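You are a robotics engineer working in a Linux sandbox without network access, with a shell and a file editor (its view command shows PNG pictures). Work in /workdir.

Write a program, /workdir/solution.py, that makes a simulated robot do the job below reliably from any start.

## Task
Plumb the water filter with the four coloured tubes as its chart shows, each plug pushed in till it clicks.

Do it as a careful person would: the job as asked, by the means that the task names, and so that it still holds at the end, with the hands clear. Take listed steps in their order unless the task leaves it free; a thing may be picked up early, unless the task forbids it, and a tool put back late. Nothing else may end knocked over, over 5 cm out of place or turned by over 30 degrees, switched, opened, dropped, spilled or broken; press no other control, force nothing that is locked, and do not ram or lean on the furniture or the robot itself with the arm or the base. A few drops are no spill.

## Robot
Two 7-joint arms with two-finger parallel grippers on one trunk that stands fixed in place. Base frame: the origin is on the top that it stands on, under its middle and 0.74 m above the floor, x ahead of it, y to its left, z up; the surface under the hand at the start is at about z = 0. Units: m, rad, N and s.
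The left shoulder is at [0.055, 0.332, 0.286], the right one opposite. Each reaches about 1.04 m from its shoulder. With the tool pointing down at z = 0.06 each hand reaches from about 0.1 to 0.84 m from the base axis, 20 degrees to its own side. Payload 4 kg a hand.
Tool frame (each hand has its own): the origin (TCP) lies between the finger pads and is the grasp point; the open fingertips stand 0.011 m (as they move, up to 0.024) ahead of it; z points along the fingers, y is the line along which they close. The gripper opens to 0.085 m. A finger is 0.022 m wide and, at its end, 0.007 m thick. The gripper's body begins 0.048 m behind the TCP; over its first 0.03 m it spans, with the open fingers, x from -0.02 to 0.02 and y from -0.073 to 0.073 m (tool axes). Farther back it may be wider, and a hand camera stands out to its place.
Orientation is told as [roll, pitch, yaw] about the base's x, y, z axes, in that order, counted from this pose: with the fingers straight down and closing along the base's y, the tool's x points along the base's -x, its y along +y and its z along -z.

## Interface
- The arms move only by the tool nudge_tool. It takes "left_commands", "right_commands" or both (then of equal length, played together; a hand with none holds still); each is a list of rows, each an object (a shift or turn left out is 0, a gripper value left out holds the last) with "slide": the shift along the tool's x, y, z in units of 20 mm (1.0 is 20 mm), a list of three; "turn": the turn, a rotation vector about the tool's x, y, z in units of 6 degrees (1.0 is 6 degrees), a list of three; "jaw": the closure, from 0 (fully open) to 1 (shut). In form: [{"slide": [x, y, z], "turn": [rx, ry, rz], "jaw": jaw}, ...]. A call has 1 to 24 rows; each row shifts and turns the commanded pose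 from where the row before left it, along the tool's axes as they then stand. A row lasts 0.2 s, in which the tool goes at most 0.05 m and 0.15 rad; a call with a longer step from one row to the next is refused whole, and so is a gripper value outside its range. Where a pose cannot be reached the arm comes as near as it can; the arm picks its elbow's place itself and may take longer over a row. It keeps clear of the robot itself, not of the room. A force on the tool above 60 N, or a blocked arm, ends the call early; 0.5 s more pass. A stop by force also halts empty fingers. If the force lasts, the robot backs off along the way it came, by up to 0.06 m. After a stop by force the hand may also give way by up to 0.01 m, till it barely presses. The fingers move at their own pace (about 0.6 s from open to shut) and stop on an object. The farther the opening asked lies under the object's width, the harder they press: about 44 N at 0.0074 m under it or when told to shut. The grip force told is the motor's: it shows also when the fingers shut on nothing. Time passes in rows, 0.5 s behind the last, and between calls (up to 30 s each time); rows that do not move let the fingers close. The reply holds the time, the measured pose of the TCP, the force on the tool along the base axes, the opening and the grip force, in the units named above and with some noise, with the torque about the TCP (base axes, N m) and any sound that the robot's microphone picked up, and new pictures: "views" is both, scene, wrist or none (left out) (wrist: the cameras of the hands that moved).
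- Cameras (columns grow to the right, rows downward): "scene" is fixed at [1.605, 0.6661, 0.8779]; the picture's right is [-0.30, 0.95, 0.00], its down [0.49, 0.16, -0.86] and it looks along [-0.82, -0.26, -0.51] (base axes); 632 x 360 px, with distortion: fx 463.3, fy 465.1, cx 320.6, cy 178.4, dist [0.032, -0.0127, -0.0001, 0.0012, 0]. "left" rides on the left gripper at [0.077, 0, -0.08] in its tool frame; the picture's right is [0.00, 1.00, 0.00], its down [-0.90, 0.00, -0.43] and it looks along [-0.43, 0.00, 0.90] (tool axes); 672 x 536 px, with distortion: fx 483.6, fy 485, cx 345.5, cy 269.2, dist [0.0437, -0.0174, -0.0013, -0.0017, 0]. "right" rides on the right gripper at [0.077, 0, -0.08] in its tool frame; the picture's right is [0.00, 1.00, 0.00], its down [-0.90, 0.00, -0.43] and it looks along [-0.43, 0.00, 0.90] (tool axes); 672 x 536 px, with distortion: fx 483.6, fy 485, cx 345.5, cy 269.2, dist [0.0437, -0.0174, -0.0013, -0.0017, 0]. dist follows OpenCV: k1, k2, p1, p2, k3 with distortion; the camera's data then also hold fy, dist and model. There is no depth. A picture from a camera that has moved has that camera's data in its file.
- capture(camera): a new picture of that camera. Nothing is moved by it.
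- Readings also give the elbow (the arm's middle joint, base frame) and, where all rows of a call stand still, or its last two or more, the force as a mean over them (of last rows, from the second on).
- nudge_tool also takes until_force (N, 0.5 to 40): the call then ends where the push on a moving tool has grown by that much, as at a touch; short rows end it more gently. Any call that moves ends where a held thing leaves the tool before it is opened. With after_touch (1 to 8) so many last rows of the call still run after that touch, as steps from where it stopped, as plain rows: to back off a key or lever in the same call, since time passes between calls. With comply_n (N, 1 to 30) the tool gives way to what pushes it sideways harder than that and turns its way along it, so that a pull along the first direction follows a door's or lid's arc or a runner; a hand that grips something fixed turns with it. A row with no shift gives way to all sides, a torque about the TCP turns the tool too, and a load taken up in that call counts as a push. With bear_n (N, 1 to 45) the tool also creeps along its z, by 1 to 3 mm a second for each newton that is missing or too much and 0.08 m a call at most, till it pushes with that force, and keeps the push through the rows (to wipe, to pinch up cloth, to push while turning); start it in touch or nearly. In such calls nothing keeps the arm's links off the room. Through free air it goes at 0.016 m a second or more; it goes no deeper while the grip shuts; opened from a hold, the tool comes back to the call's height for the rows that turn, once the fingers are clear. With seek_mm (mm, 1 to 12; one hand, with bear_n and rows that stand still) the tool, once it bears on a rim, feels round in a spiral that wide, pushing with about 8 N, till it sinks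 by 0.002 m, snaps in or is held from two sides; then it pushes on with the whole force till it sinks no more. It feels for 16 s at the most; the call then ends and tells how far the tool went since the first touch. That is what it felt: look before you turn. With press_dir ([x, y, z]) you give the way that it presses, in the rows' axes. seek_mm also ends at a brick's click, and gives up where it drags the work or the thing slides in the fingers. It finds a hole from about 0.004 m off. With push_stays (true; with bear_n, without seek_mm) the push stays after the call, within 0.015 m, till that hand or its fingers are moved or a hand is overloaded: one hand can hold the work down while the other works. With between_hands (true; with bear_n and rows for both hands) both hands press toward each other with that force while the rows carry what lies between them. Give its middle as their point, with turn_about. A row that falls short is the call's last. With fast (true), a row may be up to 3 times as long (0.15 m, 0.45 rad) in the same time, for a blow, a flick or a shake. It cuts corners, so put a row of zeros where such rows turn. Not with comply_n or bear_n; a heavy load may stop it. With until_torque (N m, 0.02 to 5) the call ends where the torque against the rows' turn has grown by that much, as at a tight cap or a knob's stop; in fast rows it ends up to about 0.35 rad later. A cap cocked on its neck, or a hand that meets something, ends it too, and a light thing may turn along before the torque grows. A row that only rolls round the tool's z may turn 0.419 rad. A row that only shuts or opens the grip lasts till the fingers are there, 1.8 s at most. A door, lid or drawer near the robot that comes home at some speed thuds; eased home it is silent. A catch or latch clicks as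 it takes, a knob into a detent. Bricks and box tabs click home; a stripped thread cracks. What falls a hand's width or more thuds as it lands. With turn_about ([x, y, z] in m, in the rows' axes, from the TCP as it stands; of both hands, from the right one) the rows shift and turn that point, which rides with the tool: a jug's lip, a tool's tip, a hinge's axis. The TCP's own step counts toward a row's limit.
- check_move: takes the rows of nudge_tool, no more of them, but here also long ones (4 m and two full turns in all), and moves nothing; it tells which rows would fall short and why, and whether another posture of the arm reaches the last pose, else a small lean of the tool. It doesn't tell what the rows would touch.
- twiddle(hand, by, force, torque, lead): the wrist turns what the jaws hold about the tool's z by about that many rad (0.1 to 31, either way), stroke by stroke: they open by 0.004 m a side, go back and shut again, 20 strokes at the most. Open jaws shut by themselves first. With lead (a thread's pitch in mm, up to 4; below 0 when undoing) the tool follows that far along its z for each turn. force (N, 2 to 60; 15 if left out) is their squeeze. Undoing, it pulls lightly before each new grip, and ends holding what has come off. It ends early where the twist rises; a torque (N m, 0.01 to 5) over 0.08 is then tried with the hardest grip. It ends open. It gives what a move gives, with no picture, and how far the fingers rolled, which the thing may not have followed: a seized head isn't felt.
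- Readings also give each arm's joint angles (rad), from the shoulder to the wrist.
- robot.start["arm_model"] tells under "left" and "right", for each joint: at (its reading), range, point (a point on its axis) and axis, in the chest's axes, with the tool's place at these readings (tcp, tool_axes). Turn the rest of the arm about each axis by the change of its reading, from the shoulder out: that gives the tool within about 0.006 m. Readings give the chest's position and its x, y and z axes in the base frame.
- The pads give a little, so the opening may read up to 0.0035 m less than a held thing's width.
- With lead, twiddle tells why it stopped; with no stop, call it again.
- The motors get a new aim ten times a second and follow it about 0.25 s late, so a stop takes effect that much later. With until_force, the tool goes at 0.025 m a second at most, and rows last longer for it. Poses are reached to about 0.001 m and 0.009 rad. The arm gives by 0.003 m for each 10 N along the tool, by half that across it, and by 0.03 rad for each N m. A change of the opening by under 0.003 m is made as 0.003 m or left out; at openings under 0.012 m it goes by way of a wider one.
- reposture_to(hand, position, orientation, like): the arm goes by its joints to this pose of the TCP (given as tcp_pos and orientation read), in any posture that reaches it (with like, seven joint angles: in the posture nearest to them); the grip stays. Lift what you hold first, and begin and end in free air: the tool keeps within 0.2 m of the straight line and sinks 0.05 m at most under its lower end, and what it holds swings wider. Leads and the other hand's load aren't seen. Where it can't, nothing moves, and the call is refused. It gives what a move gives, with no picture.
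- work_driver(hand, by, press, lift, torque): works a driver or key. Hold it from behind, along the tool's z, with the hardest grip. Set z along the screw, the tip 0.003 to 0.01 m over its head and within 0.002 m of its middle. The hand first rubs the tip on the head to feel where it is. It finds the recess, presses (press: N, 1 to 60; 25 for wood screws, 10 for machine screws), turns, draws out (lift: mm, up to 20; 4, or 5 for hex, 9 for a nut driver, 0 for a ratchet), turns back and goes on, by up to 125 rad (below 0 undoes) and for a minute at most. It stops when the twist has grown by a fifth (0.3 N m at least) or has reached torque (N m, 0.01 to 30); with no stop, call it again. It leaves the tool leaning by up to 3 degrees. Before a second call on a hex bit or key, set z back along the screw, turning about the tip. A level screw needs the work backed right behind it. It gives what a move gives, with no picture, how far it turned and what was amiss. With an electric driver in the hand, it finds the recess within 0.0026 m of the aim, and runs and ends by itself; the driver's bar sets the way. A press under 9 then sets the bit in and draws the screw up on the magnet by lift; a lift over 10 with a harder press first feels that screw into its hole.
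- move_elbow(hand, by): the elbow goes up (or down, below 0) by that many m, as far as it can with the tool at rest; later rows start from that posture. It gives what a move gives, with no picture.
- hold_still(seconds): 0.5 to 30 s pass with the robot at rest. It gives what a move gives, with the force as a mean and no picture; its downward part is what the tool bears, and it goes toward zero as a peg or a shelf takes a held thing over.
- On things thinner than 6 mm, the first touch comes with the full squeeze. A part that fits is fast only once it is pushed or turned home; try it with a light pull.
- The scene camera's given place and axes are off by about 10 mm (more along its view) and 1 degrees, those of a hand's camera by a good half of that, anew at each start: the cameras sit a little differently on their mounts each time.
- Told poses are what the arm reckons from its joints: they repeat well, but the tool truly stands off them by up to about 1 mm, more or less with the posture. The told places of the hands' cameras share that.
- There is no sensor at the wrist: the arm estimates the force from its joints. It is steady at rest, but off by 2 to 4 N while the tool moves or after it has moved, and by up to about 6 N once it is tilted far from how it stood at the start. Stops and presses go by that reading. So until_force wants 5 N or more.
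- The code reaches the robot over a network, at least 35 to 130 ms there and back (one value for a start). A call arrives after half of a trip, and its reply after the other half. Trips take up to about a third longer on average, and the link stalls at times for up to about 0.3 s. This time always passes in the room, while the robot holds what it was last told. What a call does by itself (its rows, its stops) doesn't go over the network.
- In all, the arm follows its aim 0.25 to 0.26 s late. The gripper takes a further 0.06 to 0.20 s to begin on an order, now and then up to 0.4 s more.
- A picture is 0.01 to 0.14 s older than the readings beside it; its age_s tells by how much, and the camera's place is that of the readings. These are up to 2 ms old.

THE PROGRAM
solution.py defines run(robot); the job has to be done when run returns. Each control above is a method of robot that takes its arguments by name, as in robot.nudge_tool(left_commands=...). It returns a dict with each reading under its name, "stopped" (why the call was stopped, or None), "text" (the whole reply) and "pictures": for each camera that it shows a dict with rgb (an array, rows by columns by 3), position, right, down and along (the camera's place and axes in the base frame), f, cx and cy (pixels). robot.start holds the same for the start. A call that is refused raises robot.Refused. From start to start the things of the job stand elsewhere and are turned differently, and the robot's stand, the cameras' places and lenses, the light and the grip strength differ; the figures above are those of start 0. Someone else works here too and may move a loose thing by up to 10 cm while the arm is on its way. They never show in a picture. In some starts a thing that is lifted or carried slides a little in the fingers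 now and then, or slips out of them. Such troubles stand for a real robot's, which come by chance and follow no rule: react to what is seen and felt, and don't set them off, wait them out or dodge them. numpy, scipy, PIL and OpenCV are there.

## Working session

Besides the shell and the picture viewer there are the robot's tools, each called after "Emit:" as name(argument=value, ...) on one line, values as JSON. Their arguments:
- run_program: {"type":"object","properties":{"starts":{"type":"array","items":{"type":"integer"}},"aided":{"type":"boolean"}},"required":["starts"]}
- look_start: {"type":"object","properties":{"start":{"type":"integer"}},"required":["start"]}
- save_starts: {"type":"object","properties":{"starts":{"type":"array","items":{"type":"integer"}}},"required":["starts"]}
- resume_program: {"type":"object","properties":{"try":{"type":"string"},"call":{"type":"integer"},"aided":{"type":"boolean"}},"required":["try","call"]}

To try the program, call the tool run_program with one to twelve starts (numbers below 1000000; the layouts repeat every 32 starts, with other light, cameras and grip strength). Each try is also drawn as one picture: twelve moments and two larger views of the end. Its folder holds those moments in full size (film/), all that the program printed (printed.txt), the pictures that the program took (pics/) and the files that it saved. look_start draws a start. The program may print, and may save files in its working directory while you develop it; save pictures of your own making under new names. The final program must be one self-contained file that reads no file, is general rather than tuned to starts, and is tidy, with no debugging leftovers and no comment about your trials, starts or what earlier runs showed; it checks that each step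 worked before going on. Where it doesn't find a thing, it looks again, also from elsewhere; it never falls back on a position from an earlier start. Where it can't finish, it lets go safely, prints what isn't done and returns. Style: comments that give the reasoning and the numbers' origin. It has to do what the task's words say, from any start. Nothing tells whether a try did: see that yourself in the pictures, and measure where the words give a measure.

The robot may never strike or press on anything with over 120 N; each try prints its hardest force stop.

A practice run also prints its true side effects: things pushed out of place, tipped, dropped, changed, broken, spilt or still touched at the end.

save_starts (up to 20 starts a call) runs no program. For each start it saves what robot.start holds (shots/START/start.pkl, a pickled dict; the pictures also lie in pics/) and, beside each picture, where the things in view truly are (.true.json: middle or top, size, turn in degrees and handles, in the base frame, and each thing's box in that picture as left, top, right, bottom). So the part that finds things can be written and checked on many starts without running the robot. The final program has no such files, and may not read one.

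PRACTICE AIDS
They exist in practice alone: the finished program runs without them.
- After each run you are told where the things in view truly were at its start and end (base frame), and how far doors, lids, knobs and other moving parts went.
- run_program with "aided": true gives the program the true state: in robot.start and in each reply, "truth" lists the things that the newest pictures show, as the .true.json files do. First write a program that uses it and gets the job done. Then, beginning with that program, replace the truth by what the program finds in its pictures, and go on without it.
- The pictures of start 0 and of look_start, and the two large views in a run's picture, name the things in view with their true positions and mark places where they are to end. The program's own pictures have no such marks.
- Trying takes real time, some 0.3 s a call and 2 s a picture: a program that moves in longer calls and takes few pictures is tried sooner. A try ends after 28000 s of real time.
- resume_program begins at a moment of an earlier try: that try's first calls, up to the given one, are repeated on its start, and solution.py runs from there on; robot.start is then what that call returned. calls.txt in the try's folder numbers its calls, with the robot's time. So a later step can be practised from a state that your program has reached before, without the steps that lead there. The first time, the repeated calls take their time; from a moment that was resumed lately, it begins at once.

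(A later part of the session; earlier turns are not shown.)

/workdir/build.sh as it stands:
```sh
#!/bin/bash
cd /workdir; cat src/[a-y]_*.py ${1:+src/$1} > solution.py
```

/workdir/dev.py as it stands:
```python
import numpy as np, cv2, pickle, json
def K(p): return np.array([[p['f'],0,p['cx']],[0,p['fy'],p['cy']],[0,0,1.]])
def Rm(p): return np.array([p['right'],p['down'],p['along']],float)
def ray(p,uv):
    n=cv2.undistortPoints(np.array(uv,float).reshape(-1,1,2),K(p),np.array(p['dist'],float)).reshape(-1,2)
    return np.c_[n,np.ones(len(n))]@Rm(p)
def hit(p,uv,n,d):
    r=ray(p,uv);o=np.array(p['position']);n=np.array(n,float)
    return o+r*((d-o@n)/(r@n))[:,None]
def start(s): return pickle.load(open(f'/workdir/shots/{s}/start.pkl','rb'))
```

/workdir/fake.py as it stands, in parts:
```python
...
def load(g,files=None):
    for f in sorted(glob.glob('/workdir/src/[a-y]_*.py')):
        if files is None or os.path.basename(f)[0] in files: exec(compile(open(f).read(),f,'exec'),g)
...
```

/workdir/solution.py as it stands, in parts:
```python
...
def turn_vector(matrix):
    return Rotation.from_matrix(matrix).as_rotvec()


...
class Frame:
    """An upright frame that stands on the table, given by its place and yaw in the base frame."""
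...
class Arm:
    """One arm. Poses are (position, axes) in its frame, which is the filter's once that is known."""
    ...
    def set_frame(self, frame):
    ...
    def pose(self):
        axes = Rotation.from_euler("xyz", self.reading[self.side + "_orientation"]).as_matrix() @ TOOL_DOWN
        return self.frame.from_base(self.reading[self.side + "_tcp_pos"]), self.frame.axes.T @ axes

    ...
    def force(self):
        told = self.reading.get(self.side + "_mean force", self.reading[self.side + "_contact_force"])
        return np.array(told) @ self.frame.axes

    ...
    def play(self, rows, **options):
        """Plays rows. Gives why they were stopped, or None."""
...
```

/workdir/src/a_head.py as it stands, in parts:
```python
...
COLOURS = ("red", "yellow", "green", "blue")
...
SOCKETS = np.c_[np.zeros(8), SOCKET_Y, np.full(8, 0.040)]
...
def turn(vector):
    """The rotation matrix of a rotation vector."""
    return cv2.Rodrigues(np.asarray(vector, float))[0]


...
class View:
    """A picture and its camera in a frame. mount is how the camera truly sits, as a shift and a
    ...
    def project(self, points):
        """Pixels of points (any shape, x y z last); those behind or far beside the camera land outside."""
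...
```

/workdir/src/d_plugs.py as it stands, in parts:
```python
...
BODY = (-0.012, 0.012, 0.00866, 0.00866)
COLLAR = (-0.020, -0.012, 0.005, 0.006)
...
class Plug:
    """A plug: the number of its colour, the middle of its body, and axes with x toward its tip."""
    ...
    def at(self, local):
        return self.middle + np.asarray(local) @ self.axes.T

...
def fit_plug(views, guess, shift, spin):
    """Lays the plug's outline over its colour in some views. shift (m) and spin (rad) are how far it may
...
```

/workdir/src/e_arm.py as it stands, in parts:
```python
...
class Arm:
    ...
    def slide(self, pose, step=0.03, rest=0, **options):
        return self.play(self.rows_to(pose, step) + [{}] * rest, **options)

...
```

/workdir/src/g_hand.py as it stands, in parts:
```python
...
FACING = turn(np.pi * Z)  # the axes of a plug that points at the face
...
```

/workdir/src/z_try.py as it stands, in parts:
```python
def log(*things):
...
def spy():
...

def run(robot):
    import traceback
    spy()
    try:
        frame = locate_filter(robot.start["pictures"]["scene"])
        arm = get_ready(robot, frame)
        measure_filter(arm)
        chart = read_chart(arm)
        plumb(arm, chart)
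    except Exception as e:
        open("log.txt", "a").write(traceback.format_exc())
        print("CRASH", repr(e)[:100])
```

```bash
cd /workdir && grep -B16 -A16 "TROUBLE no click" runs/013_start19/log.txt | cut -c1-300 | sed 's/the commanded pose.*//'; tail -32 runs/013_start19/log.txt | grep -v "^  [ F]*[A-Za-z~]" | cut -c1-300 | head -12
```

```text
touch depth 13.3 [-13.32, -0.35, -0.8] [1.7, 0.28, 2.0]
   . 77 t111 rows2 p [25.6, 143.4, 58.9] off [4.0, -0.1, -0.5] [-0.2, -0.1, -0.0] F [6.2, 2.1, -0.3] w 0.016 q [0.22, 1.29, 1.17, 0.99, -0.67, 1.34, 1.34] room 0.028 
   . 78 t112 rows2 p [25.5, 143.3, 59.0] off [7.9, -0.9, -0.3] [-0.2, -0.4, -0.3] F [10.2, 1.8, -0.7] w 0.016 q [0.22, 1.28, 1.17, 1.0, -0.67, 1.34, 1.35] room 0.026 
   . 79 t113 rows2 p [25.2, 143.2, 59.1] off [11.6, -1.5, 0.0] [-0.2, -0.6, -0.5] F [13.7, 1.0, 0.4] w 0.016 q [0.22, 1.28, 1.16, 1.01, -0.68, 1.33, 1.36] room 0.026 
   . 80 t114 rows2 p [25.2, 143.3, 59.4] off [15.6, -1.6, 0.2] [-0.2, -0.9, -0.7] F [17.4, 0.1, 0.2] w 0.016 q [0.22, 1.28, 1.16, 1.02, -0.68, 1.32, 1.36] room 0.025 
   . 81 t115 rows2 p [25.0, 143.1, 59.5] off [19.4, -1.9, 0.2] [-0.1, -1.3, -1.0] F [22.3, 2.3, -0.6] w 0.016 q [0.22, 1.27, 1.16, 1.03, -0.68, 1.31, 1.37] room 0.026 
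   . 82 t116 rows2 p [24.8, 143.0, 59.6] off [23.2, -2.6, 0.5] [-0.1, -1.5, -1.1] F [26.1, 2.0, -0.7] w 0.016 q [0.22, 1.27, 1.15, 1.03, -0.68, 1.3, 1.38] room 0.025 
   . 83 t117 rows2 p [24.6, 142.7, 59.7] off [27.0, -3.6, 0.8] [-0.2, -1.8, -1.1] F [27.9, 0.1, 1.2] w 0.016 q [0.22, 1.26, 1.15, 1.04, -0.68, 1.3, 1.38] room 0.025 
   . 84 t118 rows2 p [24.5, 142.7, 59.8] off [30.9, -3.6, 0.6] [-0.2, -2.1, -1.1] F [29.1, -0.8, 3.1] w 0.016 q [0.22, 1.26, 1.16, 1.04, -0.69, 1.3, 1.39] room 0.023 
   . 85 t119 rows2 p [24.2, 142.7, 59.9] off [34.6, -3.4, -0.3] [-0.0, -2.8, -1.1] F [29.5, 1.3, 3.0] w 0.016 q [0.22, 1.26, 1.16, 1.06, -0.7, 1.29, 1.4] room 0.023 
   . 86 t120 rows2 p [23.8, 143.0, 59.8] off [38.2, -3.5, -1.3] [0.0, -3.2, -0.9] F [3.3, 0.6, 1.0] w 0.0156 q [0.22, 1.26, 1.16, 1.06, -0.71, 1.29, 1.4] room 0.022 STOP stopped in row 2 (left hand): the arm was blocked; 
   . 87 t121 rows2 p [23.8, 142.8, 59.8] off [4.0, -0.3, -0.3] [0.1, -0.1, -0.3] F [8.1, 2.3, 0.5] w 0.0156 q [0.22, 1.25, 1.15, 1.07, -0.7, 1.28, 1.4] room 0.022 
   . 88 t122 rows2 p [23.7, 142.8, 59.9] off [7.9, -1.1, -0.3] [0.1, -0.2, -0.3] F [11.9, 2.4, 0.0] w 0.0156 q [0.23, 1.25, 1.15, 1.07, -0.7, 1.28, 1.41] room 0.023 
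push [] depth 14.0 [11.88, 2.4, 0.0]
   . 89 t123 rows2 p [23.8, 142.9, 59.7] off [0.1, 0.1, -0.2] [0.0, -0.0, -0.1] F [3.0, 0.8, 1.0] w 0.0156 q [0.22, 1.25, 1.15, 1.06, -0.7, 1.28, 1.4] room 0.023 
eased depth 13.9 [3.04, 0.78, 1.0]
TROUBLE no click
   . 90 LOOK
   . 91 t124 rows1 p [23.6, 143.0, 59.7] off [-0.1, 0.2, -0.2] [-0.4, -0.3, -0.0] F [2.1, 0.2, 1.4] w 0.0283 q [0.22, 1.25, 1.15, 1.06, -0.7, 1.29, 1.4] room 0.021 
   . 92 t126 rows4 p [28.5, 143.3, 107.6] off [-0.2, 0.6, 0.3] [-0.3, -0.3, -0.1] F [1.1, 0.6, 1.2] w 0.0283 q [0.21, 1.19, 1.16, 1.01, -0.65, 1.37, 1.39] room 0.026 
   . 93 t127 rows1 p [29.0, 142.8, 106.7] off [0.4, -0.2, -0.7] [0.1, 0.0, -0.1] F [1.3, 0.5, 1.5] w 0.0852 q [0.22, 1.2, 1.18, 1.01, -0.67, 1.37, 1.4] room 0.027 
   . 94 t129 rows6 p [130.2, 109.1, 239.8] off [0.2, -0.9, -0.2] [0.1, -0.1, -0.3] F [0.8, 0.4, 0.9] w 0.0852 q [0.26, 0.81, 1.07, 1.23, -0.9, 1.25, 1.57] room 0.038 
   . 95 LOOK
   . 96 t132 rows8 p [129.8, -120.0, 250.2] off [-0.2, -0.0, 0.2] [0.4, -0.1, 0.3] F [0.5, -0.4, -0.2] w 0.0852 q [0.77, 0.52, 1.21, 1.7, -0.73, 1.23, 1.4] room 0.089 
   . 97 LOOK
=== t 132.2 blue [6] <b -5.9 228.7 8.1 yaw 1.1 pitch 0.4 m0.85>
TROUBLE out of reach
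   . 98 LOOK
   . 99 t134 rows1 p [130.1, -120.1, 249.8] off [0.2, -0.1, -0.3] [0.0, 0.0, 0.1] F [0.6, -0.2, -0.5] w 0.0279 q [0.76, 0.53, 1.21, 1.7, -0.73, 1.23, 1.41] room 0.089 
   . 100 t137 rows10 p [134.4, -119.3, 107.4] off [-0.4, 0.7, -1.1] [-0.1, 0.0, 0.0] F [0.1, -0.2, -0.1] w 0.0279 q [0.63, 0.73, 1.01, 1.9, -1.02, 0.96, 1.68] room 0.069 
   . 101 t138 rows1 p [134.5, -119.4, 107.7] off [-0.2, 0.3, -0.2] [0.1, 0.0, 0.0] F [0.0, -0.3, -0.1] w 0.0852 q [0.63, 0.73, 1.01, 1.9, -1.02, 0.96, 1.68] room 0.070 
   . 102 t140 rows5 p [129.6, -120.5, 250.3] off [-0.4, -0.5, 0.3] [0.0, 0.1, -0.2] F [0.9, 1.1, 0.2] w 0.0852 q [0.76, 0.53, 1.21, 1.7, -0.73, 1.24, 1.42] room 0.089 
   . 103 LOOK
TROUBLE the arm does not reach its pose
   . 110 LOOK
   . 111 t150 rows1 p [18.3, 143.5, 89.1] off [0.0, 0.0, 0.0] [0.0, 0.0, 0.0] F [25.7, -5.8, 12.1] w 0.0283 q [0.32, 1.19, 1.21, 1.23, -0.71, 1.14, 1.42] room 0.020 
   . 112 t151 rows2 p [18.2, 144.0, 89.6] off [-5.1, 0.5, -17.2] [-0.3, -0.4, 0.1] F [22.6, 2.9, -14.8] w 0.0272 q [0.31, 1.19, 1.2, 1.23, -0.71, 1.14, 1.42] room 0.021 
   . 113 t152 rows2 p [18.5, 143.2, 107.1] off [-4.9, -0.3, 0.3] [0.2, -0.3, 0.5] F [16.1, 1.7, -12.2] w 0.0279 q [0.32, 1.16, 1.21, 1.22, -0.68, 1.16, 1.41] room 0.021 
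   . 114 t153 rows1 p [10.7, 146.0, 115.0] off [-12.6, 2.5, 8.2] [0.1, 2.1, 0.7] F [0.8, -0.0, 1.5] w 0.0276 q [0.31, 1.17, 1.23, 1.19, -0.65, 1.19, 1.4] room 0.015 
Traceback (most recent call last):
<run_path>.Trouble: the arm does not reach its pose

During handling of the above exception, another exception occurred:

Traceback (most recent call last):
```

```bash
cd /workdir && python - <<'EOF'
import re,glob
for d in sorted(glob.glob('runs/013*')):
    L=open(d+'/log.txt').read().splitlines()
    for i,l in enumerate(L):
        if l.startswith('touch'): t=i
        if l.startswith('push'):
            rows=[x for x in L[t:i] if x.startswith('   .') and ' F ' in x]
            F=[float(re.search(r'F \[([-\d.]+)',x)[1]) for x in rows]; off=[float(re.search(r'off \[([-\d.]+)',x)[1]) for x in rows]
            y=re.search(r'p \[[-\d.]+, ([-\d.]+)',rows[0])[1]
            print(d[-8:],y,l[5:22],'F',F,'off',max(off),re.search(r'q \[.*?\]',rows[0])[0], 'SEEK' if any(x.startswith('SEEK') for x in L[t:i]) else '')
EOF
python -c "
from dev import *
s=start(19); print(s['arm_model']['left'].keys()); print(s['arm_model']['left']['range']); print([k for k in s])"
```

```text
_start19 207.7 ['heard: snap'] d F [4.0, 6.4, 9.9, 12.4, 15.3, 14.9] off 15.9 q [0.25, 1.32, 1.24, 1.07, -0.77, 1.08, 1.33] 
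_start19 143.4 [] depth 14.0 [11 F [6.2, 10.2, 13.7, 17.4, 22.3, 26.1, 27.9, 29.1, 29.5, 3.3, 8.1, 11.9] off 38.2 q [0.22, 1.29, 1.17, 0.99, -0.67, 1.34, 1.34] 
3_start2 210.4 ['heard: snap'] d F [-0.9, 3.5, 6.5, 9.8, 12.6, 15.6, 16.2] off 20.4 q [0.16, 1.35, 1.27, 0.89, -0.8, 1.28, 1.34] 
3_start2 144.1 ['heard: snap'] d F [2.5, 6.4, 9.8, 14.1, 18.0, 23.1, 24.3, 24.5] off 25.7 q [0.24, 1.34, 1.27, 0.97, -0.75, 1.4, 1.35] 
3_start2 26.4 [] depth 14.5 [9. F [6.1, 10.0, 14.7, 19.4, 24.3, 25.7, 26.3, 26.6, 26.5, -1.1, 4.3, 9.5] off 36.0 q [0.4, 1.14, 1.14, 1.4, -0.72, 1.26, 1.51] 
3_start2 -214.8 [] depth 15.7 [32 F [6.0, 5.9, 10.3, 14.4, 19.2, 22.8, 27.1, 29.9, 31.8, 32.5, 32.2, 32.4, 32.6] off 36.4 q [0.96, 0.98, 1.12, 1.92, -0.63, 1.09, 1.24] SEEK
3_start2 -25.6 ['heard: snap'] d F [3.9, 9.3, 12.7, 13.5] off 10.4 q [0.53, 1.12, 1.16, 1.53, -0.7, 1.23, 1.47] 
3_start8 209.7 ['heard: snap'] d F [3.5, 7.8, 11.9, 14.6, 15.0] off 14.3 q [-0.8, 0.88, -0.26, 1.54, -0.34, 0.34, -1.33] 
3_start8 148.4 ['heard: snap'] d F [3.3, 5.8, 10.4, 14.0, 19.2, 23.8, 28.2, 31.5, 30.2] off 29.2 q [-1.01, 1.02, -0.6, 1.33, 0.09, 0.83, -1.73] 
3_start8 27.6 ['heard: snap'] d F [6.0, 11.1, 15.0, 19.9, 19.0] off 14.3 q [-1.0, 0.8, -0.6, 1.78, 0.17, 0.59, -1.91] 
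3_start8 -143.9 ['heard: snap'] d F [4.7, 5.2, 12.4, 21.4, 30.3, 23.3] off 13.4 q [-0.86, 0.55, -0.45, 2.34, -0.37, 0.22, -1.51] 
3_start8 -210.1 ['heard: snap'] d F [2.9, 8.0, 13.2, 12.0] off 7.1 q [-1.12, 0.67, -0.8, 2.43, 0.33, 0.22, -2.26] 
3_start8 -23.7 ['heard: snap'] d F [3.4, 6.3, 10.7, 15.8, 14.8] off 11.5 q [-1.15, 0.8, -0.75, 1.98, 0.31, 0.46, -2.05] 
3_start8 -92.0 ['heard: snap'] d F [7.1, 12.9, 10.3] off 7.2 q [-0.83, 0.59, -0.34, 2.2, -0.5, 0.33, -1.34] 
3_start8 96.6 ['heard: snap'] d F [6.4, 6.2, 10.1, 13.6, 13.2] off 9.9 q [-0.99, 0.89, -0.52, 1.55, -0.03, 0.72, -1.68] SEEK
dict_keys(['at', 'range', 'point', 'axis', 'slides', 'tcp', 'tool_axes'])
[[-3.05433, 3.05433], [-2.19911, 2.19911], [-3.05433, 3.05433], [0.03491, 2.53073], [-3.05433, 3.05433], [-2.04204, 2.04204], [-3.05433, 3.05433]]
['stopped', 'text', 'clock', 'left_tcp_pos', 'left_orientation', 'left_contact_force', 'left_torque', 'left_width', 'left_gripper_force', 'left_joint angles', 'left_elbow', 'right_tcp_pos', 'right_orientation', 'right_contact_force', 'right_torque', 'right_width', 'right_gripper_force', 'right_joint angles', 'right_elbow', 'chest position', 'chest axes', 'pictures', 'arm_model']
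```

```bash
cd /workdir && sed -n 70,78p runs/013_start19/calls.txt; grep -B8 "^touch" runs/013_start19/log.txt | tail -9 | cut -c1-250; grep -n "^touch\|^push" -B1 runs/013_start2/log.txt | cut -c1-150
cat > mkexp.py <<'EOF'
# builds a resumed experiment: python mkexp.py run_dir body.py
import sys,pickle,glob,re
import numpy as np
d,body=sys.argv[1:3]
n=int(d.split('start')[-1])
src=''.join(open(f).read() for f in sorted(glob.glob('src/[a-y]_*.py')))
z=open('src/z_try.py').read(); z=z[:z.index('def run(')]
st=pickle.load(open(f'shots/{n}/start.pkl','rb')) if glob.glob(f'shots/{n}/start.pkl') else pickle.load(open(d+'/start.pkl','rb'))
_,fr,mount,_,_=pickle.load(open(sorted(glob.glob(d+'/look*.pkl'))[-1],'rb'))
side='left' if fr[1]>0 else 'right'
extra={k:st[k] for k in('arm_model','chest position','chest axes')}
open('solution.py','w').write(src+z+f'''
def run(robot):
    spy()
    for k,v in {extra!r}.items():
        if k not in robot.start: robot.start[k]=v
    arm=Arm(robot,{side!r}); arm.set_frame(Frame(*{fr.tolist()})); arm.mount=np.array({mount.tolist()})
'''+''.join('    '+l for l in open(body)))
EOF
cat > e1.py <<'EOF'
def show(tag):
    p,A=arm.pose
    print(tag,(1000*p).round(1),np.degrees(turn_vector(A@A0.T)).round(1),'F',arm.force.round(1),'T',(np.array(arm.reading[arm.side+'_torque'])@arm.frame.axes).round(2),arm.width,arm.heard)
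A0=arm.pose[1]; show('start')
for f in (12,16,20,25,30,35,40):
    s=arm.play([{}]*8,bear_n=f,press_dir=(arm.aim[1].T@-X).tolist(),push_stays=True); show('bear %d %s'%(f,s and s[:60]))
    if arm.heard: break
EOF
python mkexp.py runs/013_start19 e1.py
```

```text
70 99.4 s capture
71 101.1 s nudge_tool
72 104.0 s nudge_tool
73 105.7 s nudge_tool
74 105.8 s capture
75 107.1 s nudge_tool
76 109.7 s nudge_tool
77 110.7 s nudge_tool
78 111.7 s nudge_tool
lifted [0.71, -0.14, 1.3] 0.0164
   . 72 t104 rows11 p [68.8, 144.3, 88.1] off [0.1, 0.1, 1.0] [0.4, -0.2, 0.3] F [1.3, -0.1, 1.2] w 0.016 q [0.21, 1.27, 1.17, 0.85, -0.68, 1.45, 1.26] room 0.029 
   . 73 t106 rows4 p [53.2, 144.1, 60.2] off [-0.5, -0.1, 0.6] [0.1, 0.4, -0.2] F [2.0, 0.8, 2.4] w 0.016 q [0.22, 1.29, 1.15, 0.92, -0.68, 1.38, 1.29] room 0.030 
carried roll 8 [1.98, 0.85, 2.4] 0.016
   . 74 LOOK
before <b 43.4 146.0 40.7 yaw -0.2 pitch 0.4 m0.00> seen <b 43.7 145.6 40.6 yaw -0.3 pitch -2.2 m0.97> shift [-0.14, -0.62, 0.08]
   . 75 t107 rows3 p [43.4, 143.8, 59.1] off [0.3, -0.1, -0.2] [-0.2, -0.1, 0.4] F [2.0, 1.3, 0.3] w 0.016 q [0.21, 1.31, 1.16, 0.91, -0.66, 1.4, 1.28] room 0.030 
   . 76 t110 rows9until_force p [25.6, 143.4, 58.8] off [8.5, -0.6, -0.5] [0.0, -0.5, -0.3] F [1.7, 0.3, 2.0] w 0.016 q [0.22, 1.29, 1.17, 1.0, -0.67, 1.34, 1.34] room 0.026 STOP stopped in row 9 (left hand): the force on the tool changed by as much 
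touch depth 13.3 [-13.32, -0.35, -0.8] [1.7, 0.28, 2.0]
67-   . 48 t71 rows9until_force p [27.9, 210.6, 57.7] off [10.8, -0.2, -0.9] [0.1, -0.2, 0.0] F [-4.0, -2.5, 0.9] w 0.0155 q [0.16, 1.36, 1.27, 0.88, 
68:touch depth 11.2 [-11.16, -0.21, -1.08] [-4.02, -2.49, 0.9]
--
75-   . 55 t78 rows2 p [20.2, 209.9, 58.4] off [20.3, -1.1, 2.2] [0.1, -1.3, -1.0] F [16.2, 0.4, -1.2] w 0.0155 q [0.17, 1.33, 1.25, 0.95, -0.81, 1.24
76:push ['heard: snap'] depth 18.4 [16.19, 0.41, -1.2]
--
148-   . 107 t148 rows9until_force p [25.8, 144.2, 57.7] off [7.9, -0.3, -0.7] [-0.1, -0.6, -0.3] F [-0.9, 0.8, -2.3] w 0.0161 q [0.24, 1.34, 1.27, 0.
149:touch depth 13.9 [-13.88, -0.1, -1.17] [-0.92, 0.77, -2.3]
--
157-   . 115 t156 rows2 p [19.3, 143.6, 58.2] off [25.5, -2.7, 3.2] [0.3, -1.7, -0.8] F [24.5, -0.5, 0.4] w 0.0155 q [0.25, 1.32, 1.25, 1.04, -0.76, 1
158:push ['heard: snap'] depth 19.8 [24.47, -0.49, 0.4]
--
190-   . 137 t183 rows9until_force p [27.6, 26.5, 60.1] off [9.5, -0.0, -0.7] [0.0, -0.1, -0.4] F [0.7, 0.7, -0.7] w 0.0155 q [0.4, 1.15, 1.14, 1.38, 
191:touch depth 12.4 [-12.43, 0.24, -0.75] [0.7, 0.71, -0.7]
--
203-   . 149 t195 rows2 p [23.6, 25.9, 61.0] off [7.9, -0.5, 0.4] [-0.0, -0.5, -0.4] F [9.5, 0.1, -0.5] w 0.0155 q [0.39, 1.09, 1.12, 1.47, -0.76, 1.2
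204:push [] depth 14.5 [9.55, 0.1, -0.5]
--
273-   . 199 t257 rows9until_force p [40.4, -213.9, 59.8] off [21.0, 0.4, -0.1] [-0.1, -0.2, -0.1] F [-0.4, -0.1, 1.0] w 0.0155 q [0.96, 1.0, 1.13, 1.
274:touch depth 0.9 [-0.88, 0.4, -0.26] [-0.42, -0.14, 1.0]
--
289-   . 213 t272 rows2 p [23.0, -214.4, 61.3] off [36.4, -0.2, -1.0] [0.9, -5.9, 1.3] F [32.6, 4.1, 3.9] w 0.0155 q [0.96, 0.9, 1.14, 2.04, -0.7, 0.9
290:push [] depth 15.7 [32.58, 4.13, 3.9]
--
322-   . 235 t301 rows9until_force p [28.2, -25.5, 58.8] off [11.1, -0.1, 0.2] [0.2, -0.5, -0.1] F [-1.5, -0.8, 0.2] w 0.0155 q [0.53, 1.13, 1.16, 1.5
323:touch depth 10.7 [-10.7, -0.03, -0.1] [-1.48, -0.78, 0.2]
--
327-   . 239 t305 rows2 p [22.4, -25.7, 59.5] off [10.1, 0.0, 0.8] [-0.0, -0.8, -0.3] F [13.5, 0.5, 1.3] w 0.0155 q [0.52, 1.11, 1.15, 1.55, -0.7, 1.2
328:push ['heard: snap'] depth 16.3 [13.5, 0.54, 1.3]
```

Emit:
resume_program(try="013_start19", call=76)

```text
start 19: the program ran to its end; ended at 126 s after 7 calls; force stops 0; side effects: blue tube a is still touched; picture: runs/014_start19/film.png
truly, at the start (base frame, m): red tube middle [0.716, 0.377, 0.004]; red tube plug middle [0.606, 0.423, 0.008], turned 47.0 degrees; red tube plug middle [0.66, 0.483, 0.008], turned 48.0 degrees; yellow tube middle [0.498, 0.183, 0.004]; yellow tube plug middle [0.387, 0.228, 0.008], turned 48.0 degrees; yellow tube plug middle [0.44, 0.287, 0.008], turned 48.0 degrees; green tube middle [0.732, 0.396, 0.006]; green tube plug middle [0.631, 0.464, 0.008], turned 37.0 degrees; green tube plug middle [0.698, 0.508, 0.008], turned 38.0 degrees; blue tube middle [0.628, 0.298, 0.004]; blue tube plug middle [0.516, 0.339, 0.008], turned 51.0 degrees; blue tube plug middle [0.566, 0.401, 0.008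], turned 51.0 degrees
truly, at the end (base frame, m): red tube middle [0.716, 0.377, 0.004]; red tube plug middle [0.609, 0.426, 0.008], turned 46.0 degrees; red tube plug middle [0.66, 0.483, 0.008], turned 48.0 degrees; yellow tube middle [0.498, 0.183, 0.004]; yellow tube plug middle [0.387, 0.228, 0.008], turned 48.0 degrees; yellow tube plug middle [0.44, 0.287, 0.008], turned 48.0 degrees; green tube middle [0.732, 0.396, 0.006]; green tube plug middle [0.631, 0.464, 0.008], turned 37.0 degrees; green tube plug middle [0.698, 0.509, 0.008], turned 38.0 degrees; blue tube middle [0.736, 0.515, 0.025]; blue tube plug middle [0.633, 0.566, 0.041], turned 44.0 degrees; blue tube plug middle [0.679, 0.618, 0.04], turned 45.0 degrees; chrome dome cover middle [0.861, 0.705, 0.016], turned 45.0 degrees; worn cartridge middle [0.826, 0.782, 0.039], turned 45.0 degrees
start [ 25.9 143.5  58.7] [0. 0. 0.] F [1.7 0.3 2. ] T [0.05 0.04 0.11] 0.016 []
bear 12 None [ 25.7 143.2  58.9] [-0.1 -0.4 -0.5] F [9.8 2.2 0.6] T [ 0.17 -0.2   0.05] 0.016 []
bear 16 None [ 25.1 143.   59.2] [-0.1 -0.7 -0.6] F [15.2  2.6 -0.3] T [ 0.16 -0.23  0.06] 0.016 []
bear 20 None [ 24.8 143.   59.4] [-0.1 -1.  -0.9] F [19.1  3.4 -0.9] T [ 0.16 -0.3   0.06] 0.016 []
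bear 25 None [ 24.5 142.8  59.3] [ 0.  -1.3 -1.1] F [23.9  4.9 -1.6] T [ 0.18 -0.35  0.04] 0.016 []
bear 30 None [ 24.3 142.7  59.5] [ 0.2 -1.8 -1.1] F [27.8  5.3 -0.6] T [ 0.23 -0.1   0.08] 0.016 []
bear 35 stopped in row 8 (left hand): the arm was blocked; the comma [ 23.3 142.7  59.6] [ 0.6 -3.5 -1.1] F [30.3  6.8  3.2] T [0.03 0.01 0.14] 0.0156 []
bear 40 stopped in row 8 (left hand): the arm was blocked; the comma [ 22.  142.2  60.1] [ 1.3 -7.3 -2.2] F [23.2  4.6  0.2] T [0.06 0.16 0.22] 0.0156 []
```

```bash
cd /workdir && cat > e1.py <<'EOF'
def show(tag):
    p,A=arm.pose
    print(tag,(1000*p).round(1),np.degrees(turn_vector(A@A0.T)).round(1),'F',arm.force.round(1),'T',(np.array(arm.reading[arm.side+'_torque'])@arm.frame.axes).round(2),arm.width,arm.heard)
p0,A0=arm.pose; show('start')
mouth=SOCKETS[6]
def go(dy,dz,ry,rz):
    R=turn(np.radians([0,ry,rz]))
    arm.slide((mouth+R@(p0-mouth)+[-0.021,dy/1000,dz/1000],R@A0),0.005); show('%s %s %s %s'%(dy,dz,ry,rz))
    return arm.heard
for a in [(0,0,0,0),(-3,0,0,0),(-6,0,0,0),(-3,0,0,2),(-3,0,0,-2),(-3,0,2,0),(-3,0,4,0),(-3,0,-2,0),(-3,0,-4,0),(-3,3,0,0),(-3,-3,0,0),(3,0,0,0)]:
    if go(*a): break
EOF
python mkexp.py runs/013_start19 e1.py
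```

```text
(no output)
```

Emit:
resume_program(try="013_start19", call=76)

```text
start 19: the program ran to its end; ended at 116 s after 7 calls; force stops 0; side effects: blue tube a is still touched; picture: runs/015_start19/film.png
truly, at the start (base frame, m): red tube middle [0.716, 0.377, 0.004]; red tube plug middle [0.606, 0.423, 0.008], turned 47.0 degrees; red tube plug middle [0.66, 0.483, 0.008], turned 48.0 degrees; yellow tube middle [0.498, 0.183, 0.004]; yellow tube plug middle [0.387, 0.228, 0.008], turned 48.0 degrees; yellow tube plug middle [0.44, 0.287, 0.008], turned 48.0 degrees; green tube middle [0.732, 0.396, 0.006]; green tube plug middle [0.631, 0.464, 0.008], turned 37.0 degrees; green tube plug middle [0.698, 0.508, 0.008], turned 38.0 degrees; blue tube middle [0.628, 0.298, 0.004]; blue tube plug middle [0.516, 0.339, 0.008], turned 51.0 degrees; blue tube plug middle [0.566, 0.401, 0.008], turned 51.0 degrees
truly, at the end (base frame, m): red tube middle [0.716, 0.377, 0.004]; red tube plug middle [0.609, 0.426, 0.008], turned 46.0 degrees; red tube plug middle [0.66, 0.483, 0.008], turned 48.0 degrees; yellow tube middle [0.498, 0.183, 0.004]; yellow tube plug middle [0.387, 0.228, 0.008], turned 48.0 degrees; yellow tube plug middle [0.44, 0.287, 0.008], turned 48.0 degrees; green tube middle [0.732, 0.396, 0.006]; green tube plug middle [0.631, 0.464, 0.008], turned 37.0 degrees; green tube plug middle [0.698, 0.509, 0.008], turned 37.0 degrees; blue tube middle [0.734, 0.516, 0.024]; blue tube plug middle [0.629, 0.569, 0.04], turned 44.0 degrees; blue tube plug middle [0.679, 0.618, 0.04], turned 45.0 degrees; chrome dome cover middle [0.861, 0.705, 0.016], turned 45.0 degrees; worn cartridge middle [0.826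, 0.782, 0.039], turned 45.0 degrees
start [ 25.9 143.5  58.7] [0. 0. 0.] F [1.7 0.3 2. ] T [0.05 0.04 0.11] 0.016 []
0 0 0 0 [ 24.9 143.   59.6] [-0.  -1.4 -1. ] F [24.   6.1 -1.8] T [ 0.2  -0.42 -0.1 ] 0.016 []
-3 0 0 0 [ 24.7 142.7  59.7] [ 0.4 -1.5 -1.2] F [25.  10.8 -3.7] T [ 0.26 -0.39 -0.17] 0.016 []
-6 0 0 0 [ 24.7 142.4  59.6] [ 0.7 -1.5 -1.5] F [24.9 15.8 -5. ] T [ 0.28 -0.43 -0.27] 0.016 []
-3 0 0 2 [ 24.5 143.3  59.6] [ 0.6 -1.2  0.3] F [24.  10.5 -3.8] T [ 0.11 -0.31 -0.3 ] 0.016 []
-3 0 0 -2 [ 24.1 141.9  59.4] [ 0.6 -1.2 -2.5] F [25.2 12.2 -4.9] T [ 0.25 -0.2   0.25] 0.016 []
-3 0 2 0 [ 24.  142.4  58.3] [ 0.6  0.5 -1.5] F [23.3 11.3 -3.4] T [ 0.23 -0.47 -0.23] 0.016 []
-3 0 4 0 [ 20.9 143.   57.5] [ 0.3  2.7 -0.8] F [18.5  9.9 -2.6] T [ 0.12 -0.56  0.06] 0.016 ['heard: snap']
```

```bash
cd /workdir && cat > rl.py <<'EOF'
# loads the looks of a run
from fake import *
from PIL import Image
import re
def rundir(tag):
    return sorted(glob.glob('/workdir/runs/*%s'%tag))[-1]
def looks(d):
    pk=sorted(glob.glob(d+'/look*.pkl')); ps=[p for p in sorted(glob.glob(d+'/pics/*.png'),key=lambda s:int(s.split('/')[-1].split('_')[0])) if '/000_' not in p and 'scene' not in p]
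    out={}
    for a,b in zip(sorted(pk,key=lambda s:int(s.split('look')[-1][:-4])),ps[-len(pk):]): out[int(a.split('look')[-1][:-4])]=(a,b)
    return out
def getview(d,n):
    a,b=looks(d)[n]; p,fr,m,pose,w=pickle.load(open(a,'rb')); p['rgb']=np.array(Image.open(b).convert('RGB'))
    v=View(p,Frame(*fr),m); v.pose=pose; v.width=w; v.name=b; return v
def P(t): return "<%s %.1f %.1f %.1f yaw %.1f pitch %.1f m%.2f>" % (COLOURS[t.colour][0], *(1000 * t.middle), t.yaw, np.degrees(np.arcsin(t.axes[2, 0])), t.match)
def draw(v,plugs,centre=None,half=110,z=3,gamma=0.7):
    c=v.project(plugs[0].middle if centre is None else centre).round().astype(int)
    im=np.pad(v.rgb,((400,400),(400,400),(0,0)))[c[1]+400-half:c[1]+400+half,c[0]+400-half:c[0]+400+half]
    im=cv2.resize((255*(im/255.)**gamma).astype(np.uint8),None,fx=z,fy=z,interpolation=cv2.INTER_CUBIC)
    for pl,col in zip(plugs,[(255,0,255),(0,255,255),(255,255,255)]*9):
        for part in (BODY,COLLAR,(0.012,0.029,0.00315,0.00315)):
            ang=(np.arange(8)+.5)*np.pi/4 if part is BODY else np.arange(16)*np.pi/8
            for e,r in zip(part[:2],part[2:]):
                q=(v.project(pl.at(np.c_[np.full(len(ang),e),r*np.cos(ang),r*np.sin(ang)]))-c+half+.5)*z
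                cv2.polylines(im,[(q*16).astype(np.int32)],True,col,1,cv2.LINE_AA,4)
    return im
def sheet(d,ns,cols=4,scale=0.6,out='v/a.png'):
    from mont import mont
    L=looks(d); 
    from PIL import ImageDraw
    ims=[]
    for n in ns:
        im=Image.open(L[n][1]).convert('RGB'); im=im.resize((int(im.width*scale),int(im.height*scale)),Image.LANCZOS); ImageDraw.Draw(im).text((4,4),str(n),fill=(255,0,255),font_size=20); ims.append(im)
    w,h=ims[0].size; W=Image.new('RGB',(w*cols,h*((len(ims)+cols-1)//cols)))
    for i,im in enumerate(ims): W.paste(im,((i%cols)*w,(i//cols)*h))
    W.save(out)
if __name__=='__main__':
    d=rundir(sys.argv[1]); a,b=int(sys.argv[2]),int(sys.argv[3]); ns=[n for n in looks(d) if a<=n<=b]
    sheet(d,ns,int(sys.argv[4]) if len(sys.argv)>4 else 4,float(sys.argv[5]) if len(sys.argv)>5 else 0.55); print(d,ns)
EOF
python - <<'EOF'
from rl import *
d=rundir('013_start19'); print(list(looks(d)))
ims=[]
for n,mid,yaw in((70,(0.1195,-0.003,0.008),59),(74,(0.0437,0.1456,0.0406),0),(90,(0.016,0.146,0.04),0)):
    v=getview(d,n); g=Plug(3,np.array(mid),turn(np.radians(yaw)*Z)@FACING@turn(np.radians(0 if yaw else -8)*X))
    f=fit_plug([v],g,np.array([0.002,0.001,0.002]),np.array([0.03,0.2,0.03])); print(P(f))
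    ims.append(draw(v,[f],half=90))
d=rundir('013_start2'); print(list(looks(d)))
for n,mid in((135,(0.044,0.026,0.04)),(151,(0.016,0.026,0.04)),(215,(0.016,-0.215,0.04))):
    v=getview(d,n); g=Plug(1 if n<200 else 0,np.array(mid),FACING)
    f=fit_plug([v],g,np.array([0.002,0.001,0.002]),np.array([0.03,0.2,0.03])); print(P(f))
    ims.append(draw(v,[f],half=90))
Image.fromarray(np.vstack([np.hstack(ims[:3]),np.hstack(ims[3:])])).save('v/a.png')
EOF
```

```text
[12, 14, 18, 20, 22, 24, 29, 32, 34, 37, 41, 45, 58, 61, 63, 66, 70, 74, 90, 95, 97, 98, 103, 105, 110]
<b 121.4 -2.9 8.3 yaw 58.5 pitch -5.7 m0.94>
<b 44.0 145.5 40.8 yaw -0.1 pitch -2.6 m0.98>
<b 15.8 144.7 41.4 yaw -0.1 pitch 2.0 m0.88>
[12, 14, 18, 20, 22, 24, 29, 32, 34, 37, 41, 46, 60, 64, 66, 69, 73, 78, 80, 83, 87, 92, 94, 97, 101, 105, 119, 122, 124, 127, 131, 135, 151, 156, 158, 161, 165, 171, 177, 179, 182, 184, 187, 191, 197, 200, 215, 220, 222, 225, 229, 233, 243, 246, 249, 253, 258, 260, 265]
<y 42.6 25.3 39.3 yaw -0.3 pitch 1.5 m0.86>
<y 14.6 25.8 39.4 yaw -0.5 pitch 1.7 m0.90>
<r 15.8 -215.5 43.2 yaw 0.6 pitch 18.6 m0.90>
```

View /workdir/v/a.png

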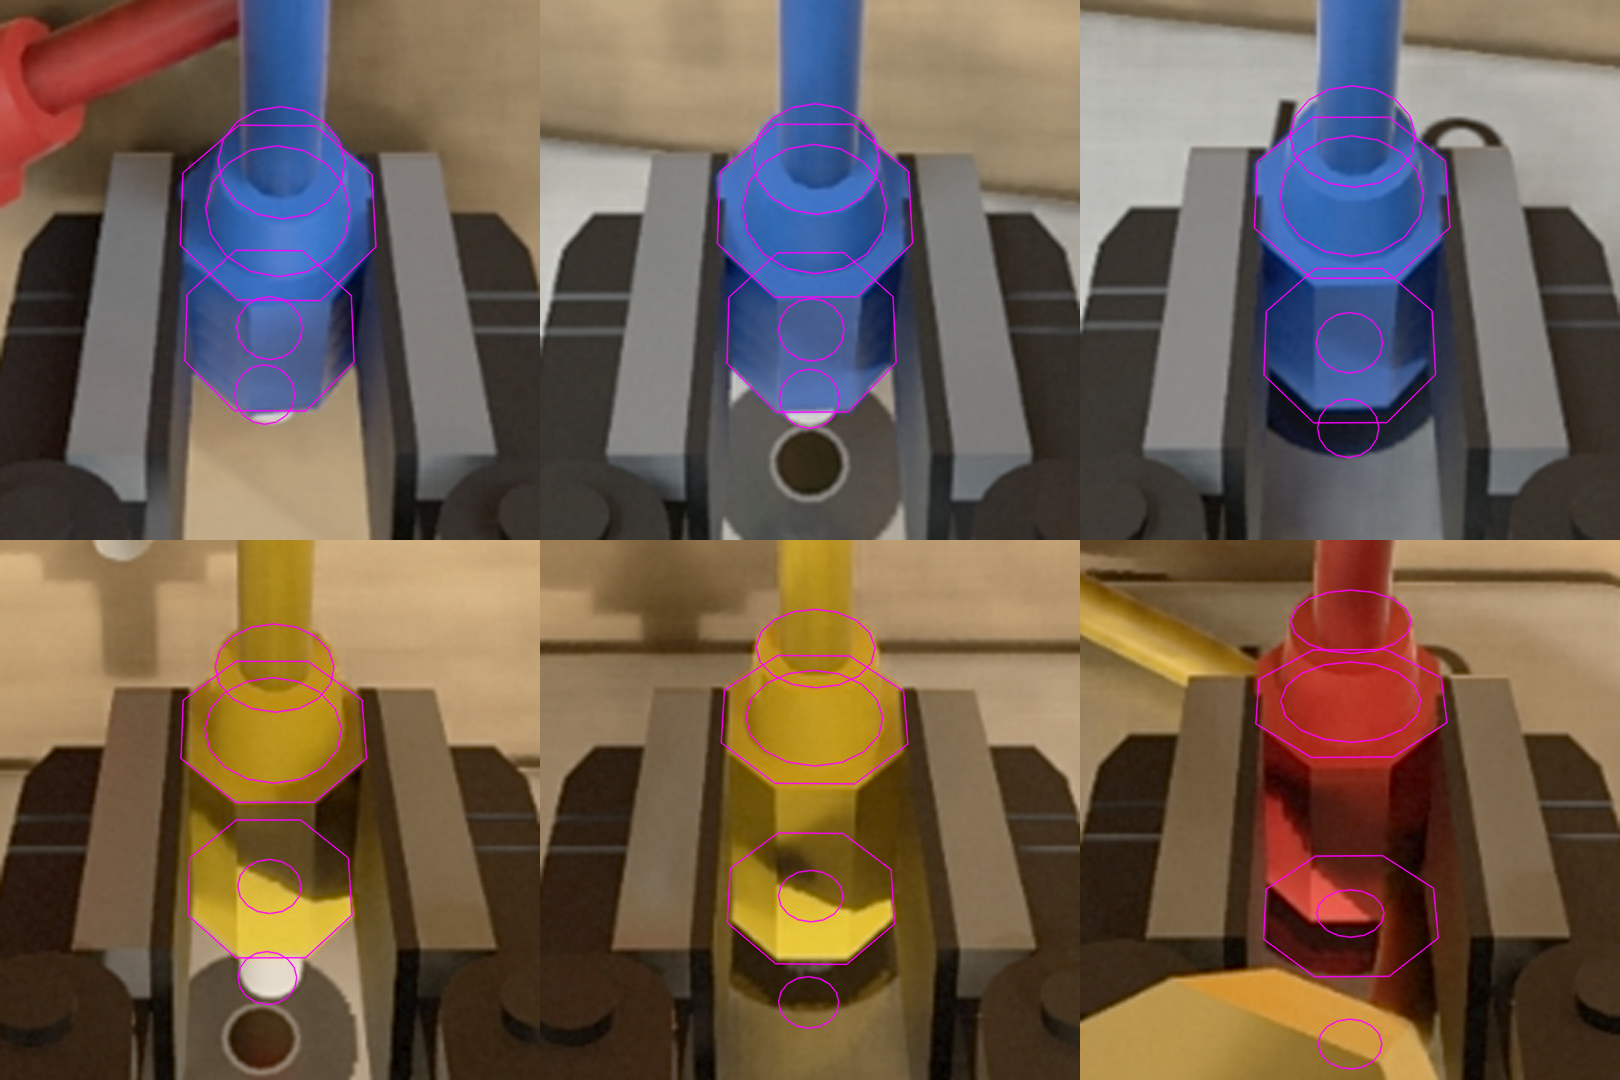

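```bash
cd /workdir && cat > e1.py <<'EOF'
def show(tag):
    p,A=arm.pose
    print(tag,(1000*p).round(1),np.degrees(turn_vector(A@A0.T)).round(1),'F',arm.force.round(1),'T',(np.array(arm.reading[arm.side+'_torque'])@arm.frame.axes).round(2),arm.width,arm.heard)
p0,A0=arm.pose; show('start')
mouth=SOCKETS[4]
def go(dx,dy,dz,ry,rz):
    R=turn(np.radians([0,ry,rz]))
    arm.slide((mouth+R@(p0-mouth)+[-dx/1000,dy/1000,dz/1000],R@A0),0.005); show('%s %s %s %s %s'%(dx,dy,dz,ry,rz))
    return arm.heard
for a in [(10,0,0,0,0),(16,0,0,0,0),(16,0,0,0,2),(16,0,0,0,-2),(16,0,0,-2,0),(16,0,0,-4,0),(16,0,0,0,0),(16,0,3,0,0),(16,0,-3,0,0),(16,0,-6,0,0),(16,0,0,2,0),(16,0,0,4,0),(16,0,0,6,0)]:
    if go(*a): break
EOF
python mkexp.py runs/013_start2 e1.py
```

```text
(no output)
```

Emit:
resume_program(try="013_start2", call=137)

```text
start 2: the program ran to its end; ended at 190 s after 7 calls; force stops 0; side effects: yellow tube b is still touched; picture: runs/016_start2/film.png
truly, at the start (base frame, m): red tube middle [0.716, 0.403, 0.004]; red tube plug middle [0.604, 0.424, 0.008], turned 66.0 degrees; red tube plug middle [0.637, 0.497, 0.008], turned 66.0 degrees; yellow tube middle [0.579, 0.168, 0.004]; yellow tube plug middle [0.467, 0.211, 0.008], turned 49.0 degrees; yellow tube plug middle [0.52, 0.272, 0.008], turned 49.0 degrees; green tube middle [0.827, 0.421, 0.004]; green tube plug middle [0.718, 0.47, 0.008], turned 46.0 degrees; green tube plug middle [0.773, 0.528, 0.008], turned 46.0 degrees; blue tube middle [0.569, 0.299, 0.004]; blue tube plug middle [0.461, 0.35, 0.008], turned 45.0 degrees; blue tube plug middle [0.517, 0.407, 0.008], turned 45.0 degrees
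truly, at the end (base frame, m): red tube middle [0.709, 0.408, 0.004]; red tube plug middle [0.603, 0.453, 0.008], turned 56.0 degrees; red tube plug middle [0.636, 0.498, 0.008], turned 67.0 degrees; yellow tube middle [0.616, 0.35, 0.014]; yellow tube plug middle [0.496, 0.256, 0.008], turned 109.0 degrees; green tube middle [0.827, 0.421, 0.004]; green tube plug middle [0.717, 0.47, 0.008], turned 47.0 degrees; green tube plug middle [0.773, 0.528, 0.008], turned 46.0 degrees; blue tube middle [0.735, 0.517, 0.026]; blue tube plug middle [0.63, 0.569, 0.04], turned 45.0 degrees; blue tube plug middle [0.678, 0.618, 0.04], turned 45.0 degrees; chrome dome cover middle [0.86, 0.705, 0.016], turned 45.0 degrees; worn cartridge middle [0.826, 0.782, 0.039], turned 45.0 degrees
start [27.5 26.4 59.9] [0. 0. 0.] F [ 0.7  0.7 -0.7] T [-0.07 -0.21  0.23] 0.0155 []
10 0 0 0 0 [27.  25.9 60.5] [ 0.1 -0.9 -0.5] F [11.4  1.  -2.4] T [ 0.1  -0.45  0.25] 0.0155 []
16 0 0 0 0 [26.7 25.7 60.8] [ 0.1 -1.5 -0.9] F [20.5  1.5 -2.1] T [ 0.15 -0.54  0.21] 0.0155 []
16 0 0 0 2 [26.2 26.7 60.6] [ 0.2 -1.3  1.1] F [18.2  0.8 -2.2] T [ 0.36 -0.68  0.16] 0.0155 []
16 0 0 0 -2 [25.8 25.4 60.5] [ 0.1 -1.1 -2.2] F [18.2  2.  -4.6] T [ 0.24 -0.44  0.27] 0.0155 []
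16 0 0 -2 0 [24.8 25.7 60.8] [ 0.4 -3.2 -0.7] F [18.8  2.  -4.4] T [ 0.22 -0.19  0.1 ] 0.0155 []
16 0 0 -4 0 [24.  26.  61.5] [ 0.3 -4.9 -0.5] F [20.   3.4 -7.1] T [ 0.33 -0.3   0.26] 0.0155 []
16 0 0 0 0 [20.3 26.  59.4] [ 0.1 -1.1 -0.2] F [11.6  2.  -6.1] T [ 0.33 -0.66  0.27] 0.0155 ['heard: snap']
```

```bash
cd /workdir && python - <<'EOF'
s=open('e1.py').read()
i=s.index('for a in'); j=s.index(':\n',i)
open('e1.py','w').write(s[:i]+'for a in [(6,0,-2,0,0),(12,0,-3,0,0),(16,0,-4,0,0),(16,0,-7,0,0),(16,0,-2,2,0),(16,0,-2,4,0),(16,0,-2,6,0)]'+s[j:])
EOF
python mkexp.py runs/013_start2 e1.py
```

```text
(no output)
```

Emit:
resume_program(try="013_start2", call=137)

```text
start 2: the program ran to its end; ended at 187 s after 4 calls; force stops 0; side effects: yellow tube b is still touched; picture: runs/017_start2/film.png
truly, at the start (base frame, m): red tube middle [0.716, 0.403, 0.004]; red tube plug middle [0.604, 0.424, 0.008], turned 66.0 degrees; red tube plug middle [0.637, 0.497, 0.008], turned 66.0 degrees; yellow tube middle [0.579, 0.168, 0.004]; yellow tube plug middle [0.467, 0.211, 0.008], turned 49.0 degrees; yellow tube plug middle [0.52, 0.272, 0.008], turned 49.0 degrees; green tube middle [0.827, 0.421, 0.004]; green tube plug middle [0.718, 0.47, 0.008], turned 46.0 degrees; green tube plug middle [0.773, 0.528, 0.008], turned 46.0 degrees; blue tube middle [0.569, 0.299, 0.004]; blue tube plug middle [0.461, 0.35, 0.008], turned 45.0 degrees; blue tube plug middle [0.517, 0.407, 0.008], turned 45.0 degrees
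truly, at the end (base frame, m): red tube middle [0.709, 0.408, 0.004]; red tube plug middle [0.603, 0.453, 0.008], turned 56.0 degrees; red tube plug middle [0.636, 0.498, 0.008], turned 67.0 degrees; yellow tube middle [0.616, 0.35, 0.014]; yellow tube plug middle [0.496, 0.256, 0.008], turned 109.0 degrees; yellow tube plug middle [0.545, 0.485, 0.04], turned 44.0 degrees; green tube middle [0.827, 0.421, 0.004]; green tube plug middle [0.717, 0.47, 0.008], turned 47.0 degrees; green tube plug middle [0.773, 0.528, 0.008], turned 46.0 degrees; blue tube middle [0.735, 0.517, 0.026]; blue tube plug middle [0.63, 0.569, 0.04], turned 45.0 degrees; blue tube plug middle [0.678, 0.618, 0.04], turned 45.0 degrees; chrome dome cover middle [0.86, 0.705, 0.016], turned 45.0 degrees; worn cartridge middle [0.826, 0.782, 0.039], turned 45.0 degrees
start [27.5 26.4 59.9] [0. 0. 0.] F [ 0.7  0.7 -0.7] T [-0.07 -0.21  0.23] 0.0155 []
6 0 -2 0 0 [27.2 26.2 60.2] [ 0.1 -0.5 -0.3] F [6.8 0.6 0.8] T [ 0.05 -0.28  0.23] 0.0155 []
12 0 -3 0 0 [26.2 26.1 60.4] [ 0.1 -0.9 -0.5] F [14.2 -0.4  2.4] T [ 0.16 -0.31  0.3 ] 0.0155 []
16 0 -4 0 0 [25.9 26.1 60.5] [ 0.2 -1.1 -0.7] F [18.5  0.3  3.2] T [ 0.14 -0.44  0.34] 0.0155 []
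16 0 -7 0 0 [20.9 26.1 59.4] [ 0.2 -0.6 -0.3] F [12.6 -0.8  5.7] T [ 0.06 -0.19  0.3 ] 0.0155 ['heard: snap']
```

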